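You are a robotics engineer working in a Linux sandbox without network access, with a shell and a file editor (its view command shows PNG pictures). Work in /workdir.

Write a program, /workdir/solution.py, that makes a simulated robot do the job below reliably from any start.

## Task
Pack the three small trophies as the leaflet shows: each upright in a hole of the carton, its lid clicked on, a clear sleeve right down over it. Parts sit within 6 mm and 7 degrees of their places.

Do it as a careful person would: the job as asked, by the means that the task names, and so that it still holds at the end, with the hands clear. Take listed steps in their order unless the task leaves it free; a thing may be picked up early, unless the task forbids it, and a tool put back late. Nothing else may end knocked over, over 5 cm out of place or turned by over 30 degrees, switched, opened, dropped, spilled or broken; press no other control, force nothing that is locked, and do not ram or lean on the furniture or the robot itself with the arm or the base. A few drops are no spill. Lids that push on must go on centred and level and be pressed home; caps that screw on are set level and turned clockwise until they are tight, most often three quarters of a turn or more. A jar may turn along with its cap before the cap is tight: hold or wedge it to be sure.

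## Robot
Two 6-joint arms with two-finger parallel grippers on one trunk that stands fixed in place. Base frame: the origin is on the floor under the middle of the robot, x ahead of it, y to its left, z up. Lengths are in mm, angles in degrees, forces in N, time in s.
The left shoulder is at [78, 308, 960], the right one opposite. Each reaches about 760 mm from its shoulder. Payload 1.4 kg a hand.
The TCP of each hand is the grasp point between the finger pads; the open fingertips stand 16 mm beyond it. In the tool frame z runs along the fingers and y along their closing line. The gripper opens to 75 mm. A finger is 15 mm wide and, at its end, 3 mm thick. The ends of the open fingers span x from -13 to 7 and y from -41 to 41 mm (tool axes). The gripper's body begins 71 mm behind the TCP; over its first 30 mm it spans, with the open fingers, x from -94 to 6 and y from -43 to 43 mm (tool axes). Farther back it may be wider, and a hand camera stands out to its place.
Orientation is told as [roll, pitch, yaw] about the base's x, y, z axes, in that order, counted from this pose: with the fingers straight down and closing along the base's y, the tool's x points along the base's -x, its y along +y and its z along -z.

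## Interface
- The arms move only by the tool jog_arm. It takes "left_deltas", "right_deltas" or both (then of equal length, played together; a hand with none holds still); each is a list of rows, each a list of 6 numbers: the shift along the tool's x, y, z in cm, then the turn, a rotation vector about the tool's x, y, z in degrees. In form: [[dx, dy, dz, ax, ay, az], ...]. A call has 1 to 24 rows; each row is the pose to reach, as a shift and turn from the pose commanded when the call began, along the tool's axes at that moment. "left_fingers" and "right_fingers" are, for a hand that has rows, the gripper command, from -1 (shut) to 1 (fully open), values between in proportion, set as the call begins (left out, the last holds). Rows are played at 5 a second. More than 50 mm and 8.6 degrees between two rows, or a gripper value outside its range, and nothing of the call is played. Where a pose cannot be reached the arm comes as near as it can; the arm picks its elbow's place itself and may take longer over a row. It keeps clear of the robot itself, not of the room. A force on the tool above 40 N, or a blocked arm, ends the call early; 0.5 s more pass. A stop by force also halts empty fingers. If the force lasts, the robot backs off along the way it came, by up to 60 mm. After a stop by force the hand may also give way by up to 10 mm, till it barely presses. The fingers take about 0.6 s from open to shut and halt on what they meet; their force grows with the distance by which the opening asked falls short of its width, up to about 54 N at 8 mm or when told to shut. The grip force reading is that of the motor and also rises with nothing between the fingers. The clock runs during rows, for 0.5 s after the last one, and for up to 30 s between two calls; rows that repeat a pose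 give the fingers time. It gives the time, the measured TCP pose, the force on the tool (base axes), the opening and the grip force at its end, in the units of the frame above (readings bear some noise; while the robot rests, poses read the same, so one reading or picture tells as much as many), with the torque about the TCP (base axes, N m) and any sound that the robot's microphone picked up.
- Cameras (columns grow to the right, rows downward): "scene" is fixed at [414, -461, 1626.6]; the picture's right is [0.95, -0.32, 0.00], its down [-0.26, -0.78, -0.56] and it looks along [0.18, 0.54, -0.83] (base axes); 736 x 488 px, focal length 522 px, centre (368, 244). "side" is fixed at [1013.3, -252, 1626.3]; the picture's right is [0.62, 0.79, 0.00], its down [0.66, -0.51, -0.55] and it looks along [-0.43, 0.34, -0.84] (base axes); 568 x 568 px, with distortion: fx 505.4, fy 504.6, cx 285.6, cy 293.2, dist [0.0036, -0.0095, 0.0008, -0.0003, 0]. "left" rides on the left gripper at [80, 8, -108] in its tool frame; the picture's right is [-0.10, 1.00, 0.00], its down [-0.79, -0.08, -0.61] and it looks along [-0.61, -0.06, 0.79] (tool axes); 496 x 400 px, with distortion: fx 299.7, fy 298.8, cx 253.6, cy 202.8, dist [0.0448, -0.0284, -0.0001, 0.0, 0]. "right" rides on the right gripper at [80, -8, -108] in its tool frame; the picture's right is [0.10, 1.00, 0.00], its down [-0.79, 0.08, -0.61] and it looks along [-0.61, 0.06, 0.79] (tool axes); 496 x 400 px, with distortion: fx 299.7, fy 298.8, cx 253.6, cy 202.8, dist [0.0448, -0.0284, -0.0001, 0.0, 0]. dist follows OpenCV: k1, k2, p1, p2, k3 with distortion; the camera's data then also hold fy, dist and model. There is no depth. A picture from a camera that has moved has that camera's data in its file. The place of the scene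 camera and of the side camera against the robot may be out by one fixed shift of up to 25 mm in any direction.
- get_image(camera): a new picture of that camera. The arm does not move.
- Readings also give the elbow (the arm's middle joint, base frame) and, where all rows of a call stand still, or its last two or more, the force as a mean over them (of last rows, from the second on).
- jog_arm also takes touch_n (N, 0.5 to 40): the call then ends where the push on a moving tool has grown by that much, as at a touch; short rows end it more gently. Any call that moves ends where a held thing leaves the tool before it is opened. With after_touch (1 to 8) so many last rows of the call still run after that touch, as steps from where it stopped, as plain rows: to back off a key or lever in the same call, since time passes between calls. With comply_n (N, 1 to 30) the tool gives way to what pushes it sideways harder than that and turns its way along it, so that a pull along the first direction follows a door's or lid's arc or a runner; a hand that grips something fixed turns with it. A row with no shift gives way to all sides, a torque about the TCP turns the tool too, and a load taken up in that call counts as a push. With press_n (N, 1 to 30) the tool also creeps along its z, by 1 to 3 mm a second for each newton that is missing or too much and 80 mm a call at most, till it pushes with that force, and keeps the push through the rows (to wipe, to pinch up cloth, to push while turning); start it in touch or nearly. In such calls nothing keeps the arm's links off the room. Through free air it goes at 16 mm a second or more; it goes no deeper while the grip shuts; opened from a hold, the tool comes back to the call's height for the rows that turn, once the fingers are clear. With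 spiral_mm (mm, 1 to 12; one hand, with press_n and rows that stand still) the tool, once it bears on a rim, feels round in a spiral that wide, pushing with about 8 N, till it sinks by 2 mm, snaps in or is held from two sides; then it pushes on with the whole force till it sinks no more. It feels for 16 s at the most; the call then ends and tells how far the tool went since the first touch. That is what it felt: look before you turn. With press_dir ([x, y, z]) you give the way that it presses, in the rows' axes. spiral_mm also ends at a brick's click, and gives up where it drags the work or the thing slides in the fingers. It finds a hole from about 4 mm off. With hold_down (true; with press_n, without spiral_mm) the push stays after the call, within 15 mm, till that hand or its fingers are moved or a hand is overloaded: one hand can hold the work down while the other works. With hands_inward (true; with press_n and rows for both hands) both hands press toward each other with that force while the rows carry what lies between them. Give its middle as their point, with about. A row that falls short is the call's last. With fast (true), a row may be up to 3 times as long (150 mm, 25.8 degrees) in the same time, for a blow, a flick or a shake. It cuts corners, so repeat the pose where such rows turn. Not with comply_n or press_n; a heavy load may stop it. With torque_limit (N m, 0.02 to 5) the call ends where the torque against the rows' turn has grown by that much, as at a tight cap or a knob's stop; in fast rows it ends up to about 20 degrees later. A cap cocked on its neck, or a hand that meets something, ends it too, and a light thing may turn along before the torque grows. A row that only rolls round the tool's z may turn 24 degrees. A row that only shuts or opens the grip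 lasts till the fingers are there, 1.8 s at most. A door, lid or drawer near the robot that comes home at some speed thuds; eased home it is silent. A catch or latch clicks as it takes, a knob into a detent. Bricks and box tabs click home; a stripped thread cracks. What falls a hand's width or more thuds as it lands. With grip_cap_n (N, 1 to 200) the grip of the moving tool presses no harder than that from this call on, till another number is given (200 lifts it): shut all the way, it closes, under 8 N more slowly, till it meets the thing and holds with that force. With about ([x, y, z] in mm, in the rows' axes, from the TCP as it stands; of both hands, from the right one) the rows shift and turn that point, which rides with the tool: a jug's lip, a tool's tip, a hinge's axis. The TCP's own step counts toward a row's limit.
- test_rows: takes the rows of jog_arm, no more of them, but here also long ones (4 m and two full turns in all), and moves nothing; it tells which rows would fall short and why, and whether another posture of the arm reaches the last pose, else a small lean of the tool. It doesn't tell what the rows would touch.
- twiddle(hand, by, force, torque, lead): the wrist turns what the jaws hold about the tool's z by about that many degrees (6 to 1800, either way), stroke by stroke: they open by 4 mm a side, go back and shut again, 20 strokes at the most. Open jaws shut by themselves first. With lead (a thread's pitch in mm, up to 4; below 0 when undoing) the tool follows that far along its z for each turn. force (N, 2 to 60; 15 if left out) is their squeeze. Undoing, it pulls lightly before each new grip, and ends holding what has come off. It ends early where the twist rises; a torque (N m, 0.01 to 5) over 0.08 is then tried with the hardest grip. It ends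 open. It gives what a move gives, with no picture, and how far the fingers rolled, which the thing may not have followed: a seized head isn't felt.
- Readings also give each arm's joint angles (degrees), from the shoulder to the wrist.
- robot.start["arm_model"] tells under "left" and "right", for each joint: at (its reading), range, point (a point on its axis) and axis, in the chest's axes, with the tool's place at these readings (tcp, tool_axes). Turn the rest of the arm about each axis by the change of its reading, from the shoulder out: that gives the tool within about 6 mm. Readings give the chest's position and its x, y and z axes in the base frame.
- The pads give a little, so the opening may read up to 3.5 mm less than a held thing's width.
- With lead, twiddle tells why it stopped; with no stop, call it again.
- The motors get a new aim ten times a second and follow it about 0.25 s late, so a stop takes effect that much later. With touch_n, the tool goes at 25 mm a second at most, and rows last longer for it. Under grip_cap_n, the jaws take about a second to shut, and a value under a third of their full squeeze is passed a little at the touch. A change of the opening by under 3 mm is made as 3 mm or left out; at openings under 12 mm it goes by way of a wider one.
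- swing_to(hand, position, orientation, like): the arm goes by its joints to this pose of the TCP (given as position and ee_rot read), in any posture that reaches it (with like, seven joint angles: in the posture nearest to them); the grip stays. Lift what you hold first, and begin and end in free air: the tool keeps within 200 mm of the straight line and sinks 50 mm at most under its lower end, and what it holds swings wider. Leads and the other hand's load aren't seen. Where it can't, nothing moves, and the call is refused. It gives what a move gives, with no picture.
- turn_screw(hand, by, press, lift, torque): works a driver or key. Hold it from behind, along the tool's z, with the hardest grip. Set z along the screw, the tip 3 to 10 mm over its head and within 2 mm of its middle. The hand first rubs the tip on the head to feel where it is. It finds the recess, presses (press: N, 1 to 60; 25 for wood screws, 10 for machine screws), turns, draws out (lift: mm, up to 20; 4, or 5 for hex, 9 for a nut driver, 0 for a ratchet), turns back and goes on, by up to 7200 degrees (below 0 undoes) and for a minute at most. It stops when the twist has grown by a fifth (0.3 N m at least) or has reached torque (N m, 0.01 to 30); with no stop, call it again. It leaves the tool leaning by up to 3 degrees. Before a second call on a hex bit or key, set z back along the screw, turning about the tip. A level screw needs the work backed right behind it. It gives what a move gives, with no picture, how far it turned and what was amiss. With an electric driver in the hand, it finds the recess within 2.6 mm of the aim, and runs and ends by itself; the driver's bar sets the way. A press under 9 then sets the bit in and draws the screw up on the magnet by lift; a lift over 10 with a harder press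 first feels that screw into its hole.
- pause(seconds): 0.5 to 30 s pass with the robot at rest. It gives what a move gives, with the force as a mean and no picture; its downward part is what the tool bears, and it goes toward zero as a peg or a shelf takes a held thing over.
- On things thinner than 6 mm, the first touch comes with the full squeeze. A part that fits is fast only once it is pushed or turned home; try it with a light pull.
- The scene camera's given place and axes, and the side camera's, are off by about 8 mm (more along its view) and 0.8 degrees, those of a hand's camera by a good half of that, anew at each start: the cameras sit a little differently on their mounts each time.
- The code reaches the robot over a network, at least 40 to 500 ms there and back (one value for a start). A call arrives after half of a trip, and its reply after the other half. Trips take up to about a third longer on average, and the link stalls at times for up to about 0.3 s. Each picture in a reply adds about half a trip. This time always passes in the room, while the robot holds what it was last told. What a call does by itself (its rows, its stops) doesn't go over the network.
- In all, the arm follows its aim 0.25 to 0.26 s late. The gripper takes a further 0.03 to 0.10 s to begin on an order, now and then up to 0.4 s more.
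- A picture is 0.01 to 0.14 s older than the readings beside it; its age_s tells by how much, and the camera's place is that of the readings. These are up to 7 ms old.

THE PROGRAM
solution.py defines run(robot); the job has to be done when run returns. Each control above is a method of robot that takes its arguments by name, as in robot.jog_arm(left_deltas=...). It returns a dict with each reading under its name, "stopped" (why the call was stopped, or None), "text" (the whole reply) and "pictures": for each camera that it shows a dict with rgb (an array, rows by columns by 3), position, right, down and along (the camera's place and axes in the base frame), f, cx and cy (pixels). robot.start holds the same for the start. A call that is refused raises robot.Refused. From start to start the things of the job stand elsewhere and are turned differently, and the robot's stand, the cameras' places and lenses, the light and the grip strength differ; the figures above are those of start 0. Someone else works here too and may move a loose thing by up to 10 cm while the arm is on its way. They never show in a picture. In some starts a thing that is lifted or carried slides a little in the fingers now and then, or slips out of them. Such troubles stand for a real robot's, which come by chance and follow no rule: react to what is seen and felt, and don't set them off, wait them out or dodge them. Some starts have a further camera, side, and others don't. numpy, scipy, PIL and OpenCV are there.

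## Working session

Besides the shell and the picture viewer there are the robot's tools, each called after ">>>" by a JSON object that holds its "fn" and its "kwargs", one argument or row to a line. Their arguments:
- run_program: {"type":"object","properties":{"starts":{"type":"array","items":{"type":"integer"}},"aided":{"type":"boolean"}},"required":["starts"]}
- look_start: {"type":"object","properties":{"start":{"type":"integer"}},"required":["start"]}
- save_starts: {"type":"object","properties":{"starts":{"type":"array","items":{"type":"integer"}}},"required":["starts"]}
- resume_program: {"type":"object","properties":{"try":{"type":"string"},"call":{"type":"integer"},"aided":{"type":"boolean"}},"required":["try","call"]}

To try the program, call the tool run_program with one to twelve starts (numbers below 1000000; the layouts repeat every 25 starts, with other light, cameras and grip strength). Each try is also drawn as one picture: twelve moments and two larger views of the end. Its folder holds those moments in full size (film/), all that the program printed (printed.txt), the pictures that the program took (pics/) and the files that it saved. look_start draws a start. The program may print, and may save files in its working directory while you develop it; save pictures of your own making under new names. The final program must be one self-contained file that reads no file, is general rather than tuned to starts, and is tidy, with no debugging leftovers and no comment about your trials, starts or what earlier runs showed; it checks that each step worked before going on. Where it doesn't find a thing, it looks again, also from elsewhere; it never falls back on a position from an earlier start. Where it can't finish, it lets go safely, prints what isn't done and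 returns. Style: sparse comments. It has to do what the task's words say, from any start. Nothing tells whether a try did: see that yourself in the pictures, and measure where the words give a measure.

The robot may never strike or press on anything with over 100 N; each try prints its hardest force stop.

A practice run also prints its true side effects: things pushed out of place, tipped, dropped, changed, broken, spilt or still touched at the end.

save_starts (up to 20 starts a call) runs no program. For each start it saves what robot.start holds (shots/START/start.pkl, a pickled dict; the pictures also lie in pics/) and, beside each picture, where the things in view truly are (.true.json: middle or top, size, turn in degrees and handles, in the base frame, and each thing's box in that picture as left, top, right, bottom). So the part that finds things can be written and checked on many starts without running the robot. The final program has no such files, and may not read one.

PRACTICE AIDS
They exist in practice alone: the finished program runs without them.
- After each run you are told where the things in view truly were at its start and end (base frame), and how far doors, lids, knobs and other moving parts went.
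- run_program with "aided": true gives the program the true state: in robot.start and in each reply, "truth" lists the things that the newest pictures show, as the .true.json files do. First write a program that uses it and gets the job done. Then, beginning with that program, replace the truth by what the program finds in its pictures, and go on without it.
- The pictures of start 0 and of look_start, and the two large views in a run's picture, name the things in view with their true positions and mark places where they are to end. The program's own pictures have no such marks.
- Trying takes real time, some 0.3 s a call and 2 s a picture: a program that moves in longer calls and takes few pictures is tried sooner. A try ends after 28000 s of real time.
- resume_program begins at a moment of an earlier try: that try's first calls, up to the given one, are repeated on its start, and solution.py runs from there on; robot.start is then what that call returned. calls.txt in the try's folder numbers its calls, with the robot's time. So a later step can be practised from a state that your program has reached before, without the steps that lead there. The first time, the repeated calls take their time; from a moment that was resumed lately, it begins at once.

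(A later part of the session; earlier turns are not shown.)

```bash
cd /workdir && ls && wc -l src/* && cat build.sh && cat dev.py dbg.py opt.py
```

```text
__pycache__
age.py
aid.py
ba.pkl
ba.py
base0.py
base1.py
build.sh
c1.py
c2.py
c3.py
c4.py
c5.py
c6.py
c7.py
cal.pkl
cal2.pkl
cal3.py
cal4.py
cal5.py
common.py
dbg.py
dev.py
ed.py
ev.sh
exp.py
fails.py
fake.py
fdrop.py
fk.sh
free.py
geo.py
geo2.py
geo3.py
geo4.py
kin.py
lag.py
ld.py
lg.sh
mkexp.py
opt.py
pics
reg.py
runs
seg.sh
sfm.py
sh.py
sheet.py
shots
slv.py
solution.py
src
start0
sv.py
sv2.py
t.py
t1.py
t2.py
t3.py
t34.py
t4.py
t5.py
t64.py
t_cal.py
v.png
v2.png
verr.py
vis0.py
x1.py
x2.py
x24.npy
x3.py
x4.py
x5.py
x6.py
x7.py
x8.py
  159 src/a_geom.py
  252 src/b_arm.py
  256 src/c_calib.py
  268 src/d_see.py
  194 src/e_plan.py
  189 src/f_look.py
  334 src/g_job.py
 1652 total
#!/bin/bash
cd /workdir; cat src/[a-z]_*.py "$@" > solution.py; python3 -m py_compile solution.py
# ---- dev harness
import pickle, sys, time, traceback
np.set_printoptions(suppress=True, precision=2, linewidth=200)
class Rec:
    def __init__(s, robot):
        s.r = robot; s.start = robot.start; s.Refused = robot.Refused; s.log = [robot.start]; s.last = robot.start
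    def __getattr__(s, n):
        def f(**k):
            r = getattr(s.r, n)(**k); r['call'] = (n, dict(k)); s.log.append(r); s.last = r
            if n == 'get_image': r['tag'] = ''; print(f'  #{len(s.log)-1} pic', k['camera'])
            else:
                sd = 'right' if 'right_deltas' in k else 'left'
                ex = {a: b for a, b in r.items() if a not in s.start and 'allow' not in a and 'mean force' not in a and a not in ('call', 'truth')}
                print(f'  #{len(s.log)-1} t={r["clock"]}', sd[0], len(k.get(sd + '_deltas', [])), {a: (np.round(b, 2).tolist()) for a, b in k.items() if 'deltas' not in a} or '', 'p', r[sd + '_position'], 'F', r[sd + '_contact_force'], 'gap', r[sd + '_finger_gap'], r[sd + '_finger_force'], r['stopped'] or '', ex or '')
            sys.stdout.flush()
            return r
        return f
def harness(body):
    def run(robot):
        out = sys.stdout; sys.stdout = open('log.txt', 'w'); rb = Rec(robot)
        try: body(rb)
        except Exception: traceback.print_exc(file=sys.stdout); traceback.print_exc(file=out)
        finally: pickle.dump(rb.log, open('log.pkl', 'wb')); sys.stdout.flush(); sys.stdout = out
    return run
# ---- dev: tracing
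SNAPS = []
KIND = {'three-cell carton':'carton','small crate':'crate','small trophy':'trophy','small lid':'lid','clear sleeve':'sleeve'}
def desc(t): return f'{t.kind}{"" if t.cell is None else t.cell} {t.frame[:3,3].round(1)} ax{t.frame[:3,2].round(2)} m{t.match:.2f} n{t.seen} e{t.evidence:.1f}'
_Job = Job
class Job(_Job):
    def snap(s, what, **k):
        SNAPS.append(dict(what=what, n=len(s.robot.log)-1, cal=[np.r_[a.offsets,a.mount_error,a.trim_error] for a in s.arms], bench=s.bench,
            things=[(t.kind,t.frame.copy(),t.cell) for t in s.things],
            arms=[dict(motor=a.motor.copy(),aim=a.aim.copy(),slack=a.slack.copy(),bent=a.bent.copy(),gap=a.gap,held=s.things.index(a.held) if a.held in s.things else None,hold=a.hold) for a in s.arms], **k))
        return SNAPS[-1]
    def picture(s, arm):
        v = super().picture(arm); v.i = len(s.robot.log)-1
        SNAPS.append(dict(what='view', n=v.i, side=s.arms.index(arm), bent=v.bent, gap=v.gap, other=v.other_state[1:])); return v
    def track(s, views, things, priors, *a, **k):
        sn = s.snap('track', views=[v.i for v in views], which=[s.things.index(t) for t in things], priors=priors); b=[t.frame for t in things]; t0=time.process_time()
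        try: return super().track(views, things, priors, *a, **k)
        finally:
            sn['after']=[t.frame.copy() for t in things]
            for t,f in zip(things,b): print(f'   track#{sn["n"]}', desc(t), 'moved', (t.frame-f)[:3,3].round(1), f'{lean(inv(f)@t.frame):.1f}deg {time.process_time()-t0:.1f}s')
    def survey(s, *a, **k):
        s.snap('survey'); print('== survey', a, k)
        try: return super().survey(*a, **k)
        finally:
            for t in s.things: print('   ', desc(t))
            for a in s.arms: print('   cal', a.offsets, a.mount_error, a.trim_error)
    def advance(s, kind, *a):
        s.snap('advance'); print(f'== advance {kind} #{len(s.robot.log)-1} t={s.robot.last.get("clock")}')
        if kind in STOP_AT: raise SystemExit
        return super().advance(kind, *a)
    def grasp(s, arm, part, tool, *a):
        h=inv(part.frame)@tool; print(f'== grasp {arm.side} {desc(part)} h{h[2,3]:.0f} tilt {(180-lean(h))*np.sign(-h[2,0]):.0f} q', arm.inverse(tool)); return super().grasp(arm,part,tool,*a)
    def set_in(s, arm, cell, tool):
        print(f'== set_in {arm.side} cell {cell} q', arm.inverse(tool)); return super().set_in(arm,cell,tool)
    def put_down(s, arm, *k): print('== put_down', len(k)); return super().put_down(arm, *k)
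    def seated(s, part, cell):
        off = inv(s.seat(part.kind, cell)) @ part.frame; r = super().seated(part, cell)
        if norm(off[:3,3])<40: print('   seated?', part.kind, cell, off[:3,3].round(1), f'{lean(off):.1f}', r)
        return r
STOP_AT = ()
_run = run
def body(rb):
    try: _run(rb)
    except SystemExit: pass
    finally: pickle.dump(SNAPS, open('snaps.pkl','wb'))
def run(robot):
    harness(body)(robot)
    L=[l.strip()[:150] for l in open('log.txt') if l.startswith(('Trying','Giving','Not done','All three'))]; print('\n'.join(L))
_settle = Arm.settle
def settle(a, goal, point=(0,0,0), *x, **k):
    m = lambda: (place(a.tool, np.array([point], float)) - place(goal, np.array([point], float)))[0].round(1)
    b, n = m(), len(a.robot.log); _settle(a, goal, point, *x, **k)
    if len(a.robot.log) > n: print('  # settle', len(a.robot.log)-n, b, '->', m())
Arm.settle = settle
_creep = _Job.creep
def creep(s, arm, goal, *a):
    r = _creep(s, arm, goal, *a); print('   creep', a, r, (arm.held.frame - goal @ arm.hold)[:3,3].round(1), f'#{len(s.robot.log)-1}'); return r
_Job.creep = creep
MOST_TROUBLES = 8
```

```bash
cd /workdir && cat src/a_geom.py src/b_arm.py src/c_calib.py
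```

```text
"""Packs three small trophies: each upright in a hole of the carton, its lid clicked on, a sleeve over it.

Lengths are in mm and angles in degrees. Poses are 4x4 matrices, often stacked. A part's own frame
has its origin in the middle of its foot and z along its axis.
"""
import contextlib
import copy
import functools
import itertools

import cv2
import numpy as np
from numpy.linalg import inv, norm
from scipy import linalg, ndimage, sparse
from scipy.sparse.csgraph import connected_components
from scipy.spatial.transform import Rotation

CELL_PITCH, CELL_HALF, CELL_FLOOR, CARTON_TOP, HOLE_FLOOR = 81.0, 38.8, 25.2, 35.0, 3.0
TROPHY_HEIGHT, LID_PLUG, SLEEVE_HEIGHT, SLEEVE_RADIUS = 149.0, 4.0, 160.0, 36.5
HOLE_MOUTH, HOLE_RADIUS = 22.0, 10.0
CRATE_FLOOR, TRAY_RIM = 8.0, 12.0
UP = np.array([0.0, 0.0, 1.0])
CELLS = np.outer([-1, 0, 1], [CELL_PITCH, 0, 0])

# Turned parts as stacks of cones: (lower height, its radius, upper height, its radius).
SHAPES = {
    "trophy": [(0, 8.5, 27, 8.5), (27, 9, 65, 22), (65, 22, 112, 31), (112, 18.5, 149, 21.6)],
    "lid": [(0, 17, 4, 17), (4, 24, 8, 24), (8, 20, 18, 8), (18, 7, 37, 7)],
    "sleeve": [(0, SLEEVE_RADIUS, SLEEVE_HEIGHT, SLEEVE_RADIUS)],
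}
# A finger along the tool's z: its thickness, and how far it extends along the tool's -x.
FINGER_Z = np.array([-71.0, -55, -45, -30, -14, 0, 17])
FINGER_THICK = np.array([24.0, 24, 20.5, 14, 7, 4, 2.5])
FINGER_BACK = np.array([90.0, 80, 54, 36, 24, 15, 8])
OPEN = 75.0
CHANCE_MATCH = {"crate": 0.5, "carton": 0.22, "trophy": 0.16, "lid": 0.16, "sleeve": 0.15}


class Trouble(Exception):
    """A step did not work out."""


class NoWay(Trouble):
    """An arm has no free way to its goal."""


# ---------------------------------------------------------------- geometry

def pose(rotation=np.eye(3), position=(0, 0, 0)):
    rotation, position = np.asarray(rotation), np.asarray(position)
    out = np.zeros(np.broadcast_shapes(rotation.shape[:-2], position.shape[:-1]) + (4, 4))
    out[..., :3, :3], out[..., :3, 3], out[..., 3, 3] = rotation, position, 1
    return out


def vec(*parts):
    return np.stack(np.broadcast_arrays(*parts), -1).astype(float)


def unit(v):
    return v / (norm(v, axis=-1, keepdims=True) + 1e-12)


def shift(x=0.0, y=0.0, z=0.0):
    return pose(position=vec(x, y, z))


def turn(axis, angle):
    angle = np.radians(angle)
    i, j = {"x": (1, 2), "y": (2, 0), "z": (0, 1)}[axis]
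    out = np.tile(np.eye(4), np.shape(angle) + (1, 1))
    out[..., i, i] = out[..., j, j] = np.cos(angle)
    out[..., j, i], out[..., i, j] = np.sin(angle), -np.sin(angle)
    return out


def from_step(step):
    return pose(Rotation.from_rotvec(step[..., 3:], degrees=True).as_matrix(), step[..., :3])


def to_step(frame):
    return np.concatenate([frame[..., :3, 3], Rotation.from_matrix(frame[..., :3, :3]).as_rotvec(degrees=True)], -1)


def place(frame, points):
    return points @ np.swapaxes(frame[..., :3, :3], -1, -2) + frame[..., None, :3, 3]


def along(frame, height):
    return frame[..., :3, 3] + height * frame[..., :3, 2]


def lean(frame):
    return np.degrees(np.arccos(np.clip(frame[..., 2, 2], -1, 1)))


def heading(v):
    return np.degrees(np.arctan2(v[..., 1], v[..., 0]))


def moved_onto(frame, goal):
    """The frame brought onto the goal's origin and axis by the least turn."""
    hinge = np.cross(frame[:3, 2], goal[:3, 2])
    swing = Rotation.from_rotvec(unit(hinge) * np.arctan2(norm(hinge), frame[:3, 2] @ goal[:3, 2]))
    return pose(swing.as_matrix() @ frame[:3, :3], goal[:3, 3])


def grid(*axes):
    return [a.ravel() for a in np.meshgrid(*axes, indexing="ij")]


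def outside(*excess):
    """Signed distance to a solid, from the distances beyond its mutually square faces."""
    return np.sqrt(sum(np.maximum(e, 0) ** 2 for e in excess)) + np.minimum(np.maximum.reduce(excess), 0)


def hand_distance(points, gap):
    x, y, z = points[..., 0], np.abs(points[..., 1]), points[..., 2]
    thick, back = np.interp(z, FINGER_Z, FINGER_THICK), np.interp(z, FINGER_Z, FINGER_BACK)
    return np.minimum.reduce([
        outside(np.maximum(x - 7, 0.75 * (-back - x)), np.maximum(gap / 2 - y, y - gap / 2 - thick), np.abs(z + 27) - 44),
        outside(np.abs(x + 44) - 50, y - 43, np.abs(z + 75) - 11),
        outside(np.hypot(x + 44, y) - 30, np.abs(z + 140) - 56),
        outside(np.abs(x) - 94, y - 14, np.abs(z + 117) - 8),
        norm(vec(x - 87, np.maximum(y - 9, 0), z + 117), axis=-1) - 18])


class Thing:
    def __init__(self, kind, frame):
        self.kind, self.frame = kind, frame
        self.cell, self.home, self.match, self.seen = None, None, 0.0, 0

    def distance(self, points):
        x, y, z = np.moveaxis(place(inv(self.frame), points), -1, 0)
        if self.kind == "carton":
            return outside(np.abs(x) - 123, np.abs(y) - 42, z - CARTON_TOP)
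        if self.kind == "crate":
            edge = np.maximum(np.abs(x) - 150, np.abs(y) - 115)
            return np.minimum(outside(np.maximum(edge, -edge - np.interp(z, [0, 60], [27, 16])), z - 60), outside(edge, z - CRATE_FLOOR))
        radius = np.hypot(x, y)
        return np.minimum.reduce([outside(radius - np.interp(z, [z0, z1], [r0, r1]), np.maximum(z0 - z, z - z1))
                                  for z0, r0, z1, r1 in SHAPES[self.kind]])

    def skin(self):
        rings = [(z, np.interp(z, [z0, z1], [r0, r1])) for z0, r0, z1, r1 in SHAPES[self.kind]
                 for z in np.linspace(z0, z1, 2 + int((z1 - z0) / 40))]
        a = np.radians(np.arange(0, 360, 45))
        return np.vstack([vec(r * np.cos(a), r * np.sin(a), z) for z, r in rings])

    @property
    def evidence(self):
        """How far its last match with the pictures exceeds chance; from 1 on, it counts as seen."""
        return (self.match - CHANCE_MATCH[self.kind]) * min(self.seen / 6, np.sqrt(self.seen))

    @property
    def middle(self):
        return along(self.frame, SHAPES[self.kind][-1][2] / 2 if self.kind in SHAPES else 30)


# ---------------------------------------------------------------- arms

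class Arm:
    """One arm. `motor` holds the angles that it reads, `q` the angles that its links truly have."""

    HOME, REACHING = np.array([[0, 8, 94, 78, 90, 0.0], [15, 45, 70, 50, 90, 0]])
    MOST_TRIM = 7.5
    MASSES = np.array([0, 1.47, 0.98, 0.47, 0.4, 0.7])
    SAG = np.array([0, 0.055, 0.025, 0.42, 0.4, 0])
    PLAY_UNDER_LOAD = np.array([0, 0.2, 0.05, 0.11, 0.11, 0])
    PLAY_IN_MOTION = np.array([0.13, 0.02, 0, 0.01, 0.03, 0.05])
    STIFFNESS = np.array([80, 80, 80, 10, 10, 10])
    FRICTION_LAG = np.array([0.15, 0.1, 0.2, 0.14, 0.19, 0.2])
    LAG_UNDER_LOAD = np.array([0, 0.03, 0, 0.06, 0.2, 0])

    def __init__(self, robot, side):
        self.robot, self.side = robot, side
        self.sign = 1 if side == "right" else -1
        model, joints = robot.start["arm_model"][side], [0, 1, 3, 4, 5, 6]
        self.limits = np.array(model["range"])[joints]
        self.base = shift(*model["point"][0][:2], round(robot.start["chest position"][2]))
        self.motor = self.held = self.hold = None
        self.slack, self.snapped, self.balked, self.padding = np.zeros(6), False, [], 10.0
        self.correct(np.zeros(18))
        self.read(robot.start)
        self.aim = self.motor.copy()
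        self.nominal_mount = inv(self.forward(self.motor)) @ camera_frame(robot.start["pictures"][side])

    def correct(self, errors):
        self.offsets, self.mount_error, self.trim_error = errors.reshape(3, 6).copy()
        # One rigid trim makes up for the joints' offsets, as far as the tool's place in the home posture goes.
        pitch, yaw = 0.75 + self.offsets[1:3] @ [0.6, 0.35], self.sign * self.offsets[0]
        swing = self.base @ turn("y", -pitch) @ turn("z", -yaw) @ inv(self.base)
        drift = (swing @ self.forward(self.HOME + self.droop(self.HOME) + self.offsets) - self.forward(self.HOME))[:3, 3]
        self.trim = shift(*-drift) @ self.base @ from_step(self.trim_error) @ inv(self.base) @ swing
        self.skew = self.true_angles(self.REACHING) - self.REACHING

    def trim_angles(self, bent):
        """The turns of the joints that the trim asks for, and the share of them that it gets: less near full stretch."""
        turns = self.inverse(self.trim @ self.forward(bent + self.offsets)) - bent - self.offsets
        return turns, self.MOST_TRIM / np.maximum(np.abs(turns).max(-1, keepdims=True), self.MOST_TRIM)

    def true_angles(self, bent):
        turns, share = self.trim_angles(bent)
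        return bent + self.offsets + share * turns

    def bent_for(self, q):
        bent = q - self.skew
        for _ in range(5):
            bent = bent + q - self.true_angles(bent)
        return bent

    def links(self, q):
        q = np.moveaxis(q, -1, 0)
        hip = self.base @ turn("z", self.sign * q[0])
        upper = hip @ shift(20) @ turn("y", q[1])
        fore = upper @ shift(z=264) @ turn("y", q[2] - 90)
        wrist = fore @ shift(245, 0, 60) @ turn("y", q[3] - 90)
        knuckle = wrist @ shift(z=-74.1) @ turn("x", self.sign * (90 - q[4]))
        return hip, upper, fore, wrist, knuckle, knuckle @ turn("z", -self.sign * q[5]) @ turn("y", 180)

    def forward(self, q):
        return self.links(q)[-1] @ shift(44, 0, 166.3)

    def inverse(self, tool):
        tool = inv(self.base) @ tool
        centre = (tool @ shift(-44, 0, -166.3))[..., :3, 3]
        yaw = heading(centre)
        m = turn("z", -yaw) @ tool @ turn("y", 180)
        pitch = np.arctan2(m[..., 0, 2], m[..., 2, 2])
        out = np.hypot(centre[..., 0], centre[..., 1]) - 20 + 74.1 * np.sin(pitch)
        up = centre[..., 2] + 74.1 * np.cos(pitch)
        upper, fore = 264.0, np.hypot(245, 60)
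        bend = np.arccos(np.clip((out ** 2 + up ** 2 - upper ** 2 - fore ** 2) / (2 * upper * fore), -1, 1))
        shoulder = np.arctan2(out, up) - np.arctan2(fore * np.sin(bend), upper + fore * np.cos(bend))
        elbow = bend + np.arctan2(60, 245)
        return np.degrees(vec(np.radians(self.sign * yaw), shoulder, elbow, pitch + np.pi - shoulder - elbow,
                              np.pi / 2 + self.sign * np.arcsin(np.clip(m[..., 1, 2], -1, 1)),
                              -self.sign * np.arctan2(m[..., 1, 0], m[..., 1, 1])))

    def room(self, q):
        """Degrees left to the nearest joint stop, stretched elbow or folded wrist."""
        low = np.maximum(self.limits[:, 0] + np.maximum(self.skew, 0) + 3, [-80, -50, 27, -90, 20, -180])
        high = np.minimum(self.limits[:, 1] + np.minimum(self.skew, 0) - 3, [95, 180, 165, 180, 160, 180])
        return np.minimum(q - low, high - q).min(-1)

    def axes(self, q):
        links = self.links(q)
        ways = [(2, self.sign), (1, 1), (1, 1), (1, 1), (0, -self.sign), (2, self.sign)]
        return np.array([f[:3, k] * s for f, (k, s) in zip(links, ways)]), np.array([f[:3, 3] for f in links])

    def load(self, q):
        axes, at = self.axes(q)
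        centres = [at[0], (at[1] + at[2]) / 2, (at[2] + at[3]) / 2, (at[3] + at[4]) / 2, at[4], along(self.links(q)[-1], 76)]
        weights = vec(0, 0, -9.81e-3 * self.MASSES)
        return np.array([axes[i] @ np.cross(centres[i:] - at[i], weights[i:]).sum(0) for i in range(6)])

    def droop(self, q):
        load = self.load(q)
        return self.SAG * load + self.PLAY_UNDER_LOAD * np.tanh(load / 0.05)

    def aim_for(self, q, before):
        lag = self.FRICTION_LAG + self.LAG_UNDER_LOAD * np.abs(self.load(q)) + self.PLAY_IN_MOTION
        return self.bent_for(q) - self.droop(q - self.skew) + lag * np.tanh((q - before) / 0.3)

    def read(self, reply):
        rotation = Rotation.from_euler("xyz", reply[self.side + "_ee_rot"], degrees=True).as_matrix()
        self.gap, self.force = reply[self.side + "_finger_gap"], np.array(reply[self.side + "_contact_force"])
        self.note(pose(rotation, reply[self.side + "_position"]) @ turn("y", 180))

    def note(self, tool):
        motor = self.inverse(tool)
        if self.motor is not None:
            self.slack = np.clip(self.slack + (motor - self.motor) / 0.13, -1, 1)
        self.motor = motor
        self.bent = motor + self.droop(motor) - self.PLAY_IN_MOTION * self.slack
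        if self.held:
            self.held.frame = self.tool @ self.hold

    @property
    def q(self):
        return self.true_angles(self.bent)

    @property
    def tool(self):
        return self.forward(self.q)

    @property
    def mount(self):
        return self.nominal_mount @ from_step(self.mount_error)

    def take(self, thing):
        self.held, self.hold = thing, inv(self.tool) @ thing.frame

    def hand_balls(self, gap):
        balls = [(x, s * (gap / 2 + y), z, 1) for z, thick, back in zip(FINGER_Z, FINGER_THICK, np.minimum(25 - FINGER_Z, 90))
                 for s in (-1, 1) for x, y in ((6, 1), (6, thick - 1), (1 - back, 1), (-back / 2, thick - 1))]
        balls += [(x, y, -76, 12) for x in (-82, -44, -6) for y in (-31, 0, 31)]
        balls += [(-44, 0, z, 31) for z in (-105, -135, -166)] + [(-82, 0, -100, 15)]
        return np.array(balls + [(x, -self.sign * x / 10, -117, r) for x, r in ((10, 10), (35, 10), (60, 10), (87, 18))])

    def arm_balls(self, q):
        _, upper, fore, wrist, _, _ = self.links(q)
        centres = [place(upper, vec(0, 0, [130, 200, 264])), place(fore, vec([50, 100, 150, 200, 245], 0, 60)),
                   place(wrist, vec([40, 40, 75], 0, [-20, -74, -74]))]
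        return np.concatenate(centres, -2), np.array([45, 45, 55, 45, 38, 38, 38, 45, 40, 38, 36])

    def balls(self, q, gap, load=np.zeros((0, 3))):
        hand = np.vstack([self.hand_balls(gap), np.pad(load, [(0, 0), (0, 1)])])
        centres, radii = self.arm_balls(q)
        return np.concatenate([place(self.forward(q), hand[:, :3]), centres], -2), np.r_[hand[:, 3], radii + self.padding]

    def distance(self, points, q=None, gap=None):
        q = self.q if q is None else q
        centres, radii = self.arm_balls(q)
        hand = hand_distance(place(inv(self.forward(q)), points), self.gap if gap is None else gap)
        square = (points ** 2).sum(-1)[..., None] - 2 * points @ centres.T + (centres ** 2).sum(-1)
        return np.minimum(hand, (np.sqrt(np.maximum(square, 0)) - radii).min(-1))

    def send(self, aims, gap=None, **options):
        """Plays motor angles as rows; returns the last reply."""
        for first in range(0, len(aims), 24):
            chunk = np.array(aims[first:first + 24])
            rows = to_step(inv(self.forward(self.aim)) @ self.forward(chunk)) / [10, 10, 10, 1, 1, 1]
            options[self.side + "_deltas"] = rows.round(4).tolist()
            if gap is not None:
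                options[self.side + "_fingers"] = float(np.clip(2 * gap / OPEN - 1, -1, 1))
            reply = self.robot.jog_arm(**options)
            self.read(reply)
            self.aim = chunk[-1]
            self.snapped |= (reply.get("heard") or "thud") != "thud"
            if "out of reach" in reply["text"]:
                reply["stopped"] = "out of reach"
< truncated lines 333-402 >
...ne
        for force in (20, 25, 30):
            self.send([self.aim] * 2, gap)
            if self.gap > min(shut + 1.5, OPEN - 1):
                return
            self.send([self.aim], 0, grip_cap_n=force)
        self.held = thing
        raise Trouble(f"the {self.side} hand does not open")


# ---------------------------------------------------------------- pictures and calibration

def camera_frame(picture):
    axes = np.array([picture["right"], picture["down"], picture["along"]]).T
    return pose(Rotation.from_matrix(axes).as_matrix(), picture["position"])


def sample(image, pixels, how=cv2.INTER_LINEAR):
    if pixels.size == 0:
        return np.zeros(pixels.shape[:-1] + image.shape[2:])
    flat = np.nan_to_num(pixels).reshape(-1, pixels.shape[-2], 2).astype(np.float32)
    return cv2.remap(image, flat, None, how).reshape(pixels.shape[:-1] + image.shape[2:])


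def ramp(value, low, high):
    return np.clip((value - low) / (high - low), 0, 1)


GREEN, GOLD, BLUE, BROWN, CLEAR, EDGE = range(6)


class View:
    """An undistorted picture of a hand camera, with the state of both arms as it was taken."""

    def __init__(self, picture, arm, other):
        self.lens = np.array([[picture["f"], 0, picture["cx"] - 0.5], [0, picture.get("fy", picture["f"]), picture["cy"] - 0.5], [0, 0, 1]])
        raw = np.ascontiguousarray(picture["rgb"], np.uint8)
        self.rgb, self.covered = (cv2.undistort(a, self.lens, np.array(picture.get("dist", np.zeros(5)))) for a in (raw, np.ones_like(raw[..., 0])))
        arm.note(camera_frame(picture) @ inv(arm.nominal_mount))
        self.arm, self.bent, self.gap = arm, arm.bent, arm.gap
        self.other_state = other, other.bent, other.gap
        self.spots = self.cached = None

    @property
    def frame(self):
        return self.arm.forward(self.arm.true_angles(self.bent)) @ self.arm.mount

    @property
    def doubt(self):
        """How far the camera may be from where it is reckoned."""
        return 0.85 + 6 * (1 - self.arm.trim_angles(self.bent)[1][0])

    @property
    def other(self):
        arm, bent, gap = self.other_state
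        return arm, arm.true_angles(bent), gap

    def imagined(self, q, gap):
        """A stand-in for the view from another posture, good for telling what would be in sight."""
        view, other = copy.copy(self), self.other_state[0]
        view.bent, view.gap, view.other_state = self.arm.bent_for(q), gap, (other, other.bent, other.gap)
        view.cached = None, None, view.free(2).astype(np.float32)
        return view

    def pixels(self, seen):
        return (seen @ self.lens.T)[..., :2] / np.maximum(seen[..., 2:], 1e-3)

    def project(self, points):
        return self.pixels(place(inv(self.frame), points))

    def rays(self, pixels):
        return unit(vec(pixels[..., 0], pixels[..., 1], 1) @ inv(self.lens).T @ self.frame[:3, :3].T)

    def on_plane(self, pixels, height):
        eye, rays = self.frame[:3, 3], self.rays(pixels)
        return eye + rays * (height - eye[2]) / np.minimum(rays[..., 2:], -1e-3)

    def free(self, margin):
        """Mask of the pixels that the camera's own hand leaves free."""
        mask = np.zeros(self.rgb.shape[:2], np.uint8)
        mask[1:-1, 1:-1] = 1
        blocks = [vec(*grid([-94, 7], [-62, 62], [-64, -90]))]
        for s, i in itertools.product((-1, 1), range(len(FINGER_Z) - 1)):
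            blocks.append(np.vstack([vec([7, 7, -FINGER_BACK[k]], s * (self.gap / 2 + np.array([0, FINGER_THICK[k], 0])), FINGER_Z[k])
                                     for k in (i, i + 1)]))
        for block in blocks:
            corners = self.pixels(place(inv(self.arm.mount), block))
            cv2.fillConvexPoly(mask, cv2.convexHull(corners.round().astype(np.int32)), 0)
        mask[1:] = np.minimum.accumulate(mask[1:], 0)
        return cv2.erode(mask * self.covered, np.ones((2 * margin + 1,) * 2, np.uint8))

    def layers(self):
        """The smoothed picture, how well each pixel matches each colour, and the free mask."""
        if self.cached is None:
            smooth, free = cv2.GaussianBlur(self.rgb.astype(np.float32), (0, 0), 0.7), self.free(2)
            top = smooth.max(2)
            grey = (top - smooth.min(2) < 0.3 * top) & (top > 60) & (top < 240) & (free > 0)
            cast = np.median(smooth[grey] / smooth[grey].mean(1, keepdims=True), 0) if grey.sum() > 2000 else 1
            r, g, b = np.moveaxis(smooth / cast, -1, 0)
            warm = (np.minimum(r, g) - b) / (top + 15)
            colours = [ramp((g - r - 0.1 * b) / (g + 12), 0.1, 0.3),
                       np.maximum(ramp(warm, 0.2, 0.38) * ramp(r / (g + 1), 0.85, 0.97), ramp(r, 235, 250) * ramp(warm, 0.03, 0.12)),
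                       ramp((b - np.maximum(r, g)) / (b + 12), 0.12, 0.35),
                       ramp((r - b) / (r + 12), 0.1, 0.3),
                       cv2.GaussianBlur(np.clip(8 * (b - r) / (b + r + 20), -2, 2), (0, 0), 1)]
            self.cached = smooth, np.dstack(colours).astype(np.float16), free.astype(np.float32)
        return self.cached

    def colour(self, which):
        return self.layers()[1][..., which].astype(np.float32)

    def edges(self):
        """For each pixel a complex number: how clear an edge is there, and twice the heading of its level normal."""
        green = self.layers()[0][..., 1]
        (rows, columns), (down, right) = np.indices(green.shape), np.gradient(green)
        normal = vec(right, down, -right * columns - down * rows) @ (self.lens @ self.frame[:3, :3].T @ [1, 1j, 0])
        steep = right ** 2 + down ** 2
        return steep / (steep + (1 + 0.01 * green) ** 2) * normal ** 2 / (np.abs(normal) ** 2 + 1e-9)

    def features(self):
        if self.spots is None:
            sift = cv2.SIFT_create(900, contrastThreshold=0.012, enable_precise_upscale=True)
            points, marks = sift.detectAndCompute(cv2.cvtColor(self.rgb, cv2.COLOR_RGB2GRAY), self.free(8))
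            keep = [i for i, p in enumerate(points) if p.size < 9]
            self.spots = np.array([points[i].pt for i in keep]).reshape(-1, 2)
            self.marks = np.sqrt(marks[keep] / marks[keep].sum(1, keepdims=True)) if keep else np.zeros((0, 128))
        return self.spots, self.marks


class Calibration:
    """Finds joint offsets and camera mounts that make the hand cameras' pictures agree with each other."""

    SPREAD = np.tile([1.7, 1, 1, 5, 5, 5, 6, 6, 10, 0.6, 0.6, 0.6, 5, 8, 5, 0.2, 0.2, 0.5], 2)
    STRAY = np.array([0.5, 0.5, 0.5, 0.08, 0.08, 0.08])
    # The outer edge of a finger as its camera sees it: height along the tool's z, thickness.
    FINGER_EDGE = np.array([[12, 2.3], [-13, 6.9], [-44, 20.1], [-54, 23.45]])

    def __init__(self, arms):
        self.arms, self.views, self.matches, self.finger_edges = arms, [], [], {}

    def add(self, view):
        spots, marks = view.features()
        if len(spots) < 10:
            return
        starts = np.cumsum([0] + [len(v.spots) for v in self.views])
        rays, eye, mine = view.rays(spots), view.frame[:3, 3], np.arange(len(spots))
        for start, earlier in zip(starts, self.views):
            base = eye - earlier.frame[:3, 3]
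            likeness = marks @ earlier.marks.T
            theirs = likeness.argmax(1)
            best, good = likeness[mine, theirs], likeness.argmax(0)[theirs] == mine
            likeness[mine, theirs] = 0
            good &= 1 - best < 0.55 * (1 - likeness.max(1))
            good &= np.abs((unit(np.cross(base, rays)) * earlier.rays(earlier.spots[theirs])).sum(1)) < 0.2
            if good.sum() >= 6 and norm(base) > 15:
                self.matches.append(np.c_[starts[-1] + mine[good], start + theirs[good]])
        self.views.append(view)

    def measure_fingers(self, arm, views):
        """Places the camera on its hand by the open fingers, which stand out in the mean of many pictures."""
        mean = cv2.GaussianBlur(np.mean([v.rgb.max(2) for v in views], 0).astype(np.float32), (0, 0), 0.7)
        edge = np.vstack([np.linspace(a, b, 12)[1:-1] for a, b in zip(self.FINGER_EDGE, self.FINGER_EDGE[1:])])
        slope = np.repeat(np.diff(self.FINGER_EDGE, axis=0), 10, 0)
        half, pixels = views[0].gap / 2, views[0].pixels
        points = np.vstack([vec(7, s * (half + edge[:, 1]), edge[:, 0]) for s in (-1, 1)] + [vec(7, [-half - 0.5, half + 0.5] * 3, 13.8)])
        tangents = unit(np.vstack([vec(0, slope[:, 1], s * slope[:, 0]) for s in (-1, 1)] + [vec(0, np.ones(6), 0)]))

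        def outline(error):
            to_camera = inv(arm.nominal_mount @ from_step(error))
            at = pixels(place(to_camera, points))
            return at, unit(pixels(place(to_camera, points + tangents)) - at)[..., ::-1] * [1, -1]

        errors = vec(*grid(np.arange(-14, 14.1, 1), np.arange(-14, 14.1, 1), np.arange(-24, 24.1, 2)), 0, 0, 0)
        at, normals = outline(errors)
        error = errors[np.tanh((sample(mean, at + 3 * normals) - sample(mean, at - 3 * normals)) / 40).sum(1).argmax()]
        for reach in (5, 2.5):
            at, normals = outline(error)
            steps = np.arange(-reach, reach + 0.01, 0.1)
            lines = at[:, None] + normals[:, None] * steps[:, None]
            rise = sample(mean, lines + normals[:, None], cv2.INTER_CUBIC) - sample(mean, lines - normals[:, None], cv2.INTER_CUBIC)
            found = at + normals * steps[rise.argmax(1), None]

            def misses(error, found=found, normals=normals):
                return ((outline(error)[0] - found) * normals).sum(-1)

            for _ in range(4):
                miss = misses(error)
                slopes = (misses(error + 1e-3 * np.eye(6)[:3]) - miss).T * 1e3
                weights = 1 / (1 + (3 * miss / reach) ** 2)
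                error = error - np.r_[np.linalg.solve(slopes.T * weights @ slopes, slopes.T * weights @ miss), 0, 0, 0]
        if np.median(np.abs(misses(error))) < 0.8:
            arm.mount_error, self.finger_edges[arm] = error, misses

    def reckoned(self, errors):
        frames = np.zeros((len(self.views), 4, 4))
        for arm, own in zip(self.arms, errors.reshape(2, -1)):
            arm.correct(own)
            its = [i for i, view in enumerate(self.views) if view.arm is arm]
            frames[its] = arm.forward(arm.true_angles(np.reshape([self.views[i].bent for i in its], (-1, 6)))) @ arm.mount
        return frames

    def disagreement(self, cameras, gate):
        """Curvature and slope, by steps of the cameras, of the squared misses of the matches that pass the gate."""
        matches = np.vstack(self.matches)
        owner = np.repeat(np.arange(len(self.views)), [len(v.spots) for v in self.views])
        seen = np.vstack([(v.spots - v.lens[:2, 2]) / np.diag(v.lens)[:2] for v in self.views])
        rays, eyes = unit(np.einsum("nij,nj->ni", cameras[owner, :3, :3], vec(*seen.T, 1))), cameras[owner, :3, 3]
        first, second = (np.cross(eyes[matches[:, 0]] - eyes[matches[:, 1]], rays[m]) for m in matches.T)
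        good = matches[300 * np.abs((first * rays[matches[:, 1]]).sum(1)) < gate * np.sqrt((first ** 2 + second ** 2).sum(1))]
        if len(good) < 30:
            raise Trouble("the hand cameras' pictures do not agree")
        if gate > 4:
            used, track = good.ravel(), np.repeat(np.arange(len(good)), 2)
        else:
            labels = connected_components(sparse.coo_matrix((np.ones(len(good)), good.T), (len(seen),) * 2), directed=False)[1]
            used = np.unique(good)
            track = np.unique(labels[used], return_inverse=True)[1]
        owner, seen, rays, eyes, rows = owner[used], seen[used], rays[used], eyes[used], np.arange(len(used) + 1)
        gather, to_camera = sparse.csc_matrix((np.ones(len(used)), track, rows)), cameras[owner, :3, :3].transpose(0, 2, 1)

        def per_track(blocks):
            return (gather @ blocks.reshape(len(used), -1)).reshape(-1, *blocks.shape[1:])

        across, pull = np.eye(3) - rays[:, :, None] * rays[:, None, :], np.ones((len(used), 1, 1))
        for _ in range(4):
            points = np.linalg.solve(per_track(across * pull) + 1e-9 * np.eye(3), per_track(across @ eyes[..., None] * pull))
            local = np.einsum("nij,nj->ni", to_camera, points[track, :, 0] - eyes)
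            miss = 300 * (local[:, :2] / local[:, 2:] - seen)
            trust = (local[:, 2] > 80) * (local[:, 2] < 4000) / (1 + (miss ** 2).sum(1) / (gate / 3) ** 2)
            pull = (trust * (300 / np.maximum(local[:, 2], 80)) ** 2 + 1e-9)[:, None, None]
        slopes = (300 * np.sqrt(trust) / local[:, 2])[:, None, None] * (np.eye(3)[:2] - (local[:, :2] / local[:, 2:])[..., None] * UP)
        by_camera, by_point = np.concatenate([-slopes, np.radians(np.cross(slopes, local[:, None]))], -1), slopes @ to_camera
        whiten = inv(np.linalg.cholesky(per_track(by_point.transpose(0, 2, 1) @ by_point) + 1e-9 * np.eye(3))).transpose(0, 2, 1)
        system = sparse.hstack([sparse.bsr_matrix((by_camera, owner, rows), (2 * len(used), 6 * len(cameras))), (miss * np.sqrt(trust)[:, None]).reshape(-1, 1)])
        absorbed = sparse.bsr_matrix((by_point @ whiten[track], track, rows)).T @ system
        return (system.T @ system - absorbed.T @ absorbed).toarray()[:-1] / (gate / 2) ** 2

    def solve(self, new_views, gates):
        """Bundle adjustment; `gates` are the shrinking pixel errors up to which a match counts.

        Besides the arms' errors, each view has a small one of its own.
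        """
        for view in new_views:
            self.add(view)
        if not self.matches:
            raise Trouble("the hand cameras' pictures have nothing in common")
        x = np.concatenate([np.r_[arm.offsets, arm.mount_error, arm.trim_error] for arm in self.arms] + [np.zeros(6 * len(self.views))])
        errors, strays = np.split(x, [len(self.SPREAD)])
        for gate in gates:
            varied = np.array([self.reckoned(errors + e) for e in 1e-3 * np.eye(len(errors))])
            cameras = self.reckoned(errors)
            chain = np.c_[to_step((inv(cameras) @ varied).reshape(-1, 4, 4)).reshape(len(errors), -1).T * 1e3, np.eye(len(strays))]
            spread = np.concatenate([self.SPREAD] + [self.STRAY * np.repeat([view.doubt, 1], 3) for view in self.views])
            system = chain.T @ self.disagreement(cameras @ from_step(strays.reshape(-1, 6)), gate)
            curvature, slope = system[:, :-1] @ chain + np.diag(spread ** -2), system[:, -1] + x / spread ** 2
            for arm, misses in self.finger_edges.items():
                own = 18 * self.arms.index(arm) + np.arange(6, 12)
                miss = misses(x[own])
                slopes = (misses(x[own] + 1e-3 * np.eye(6)) - miss) * 1e3
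                curvature[np.ix_(own, own)] += slopes / (1 + miss ** 2) @ slopes.T
                slope[own] += slopes / (1 + miss ** 2) @ miss
            x -= np.linalg.solve(curvature, slope)
        self.reckoned(errors)
        return strays.reshape(-1, 6).std(0)
```

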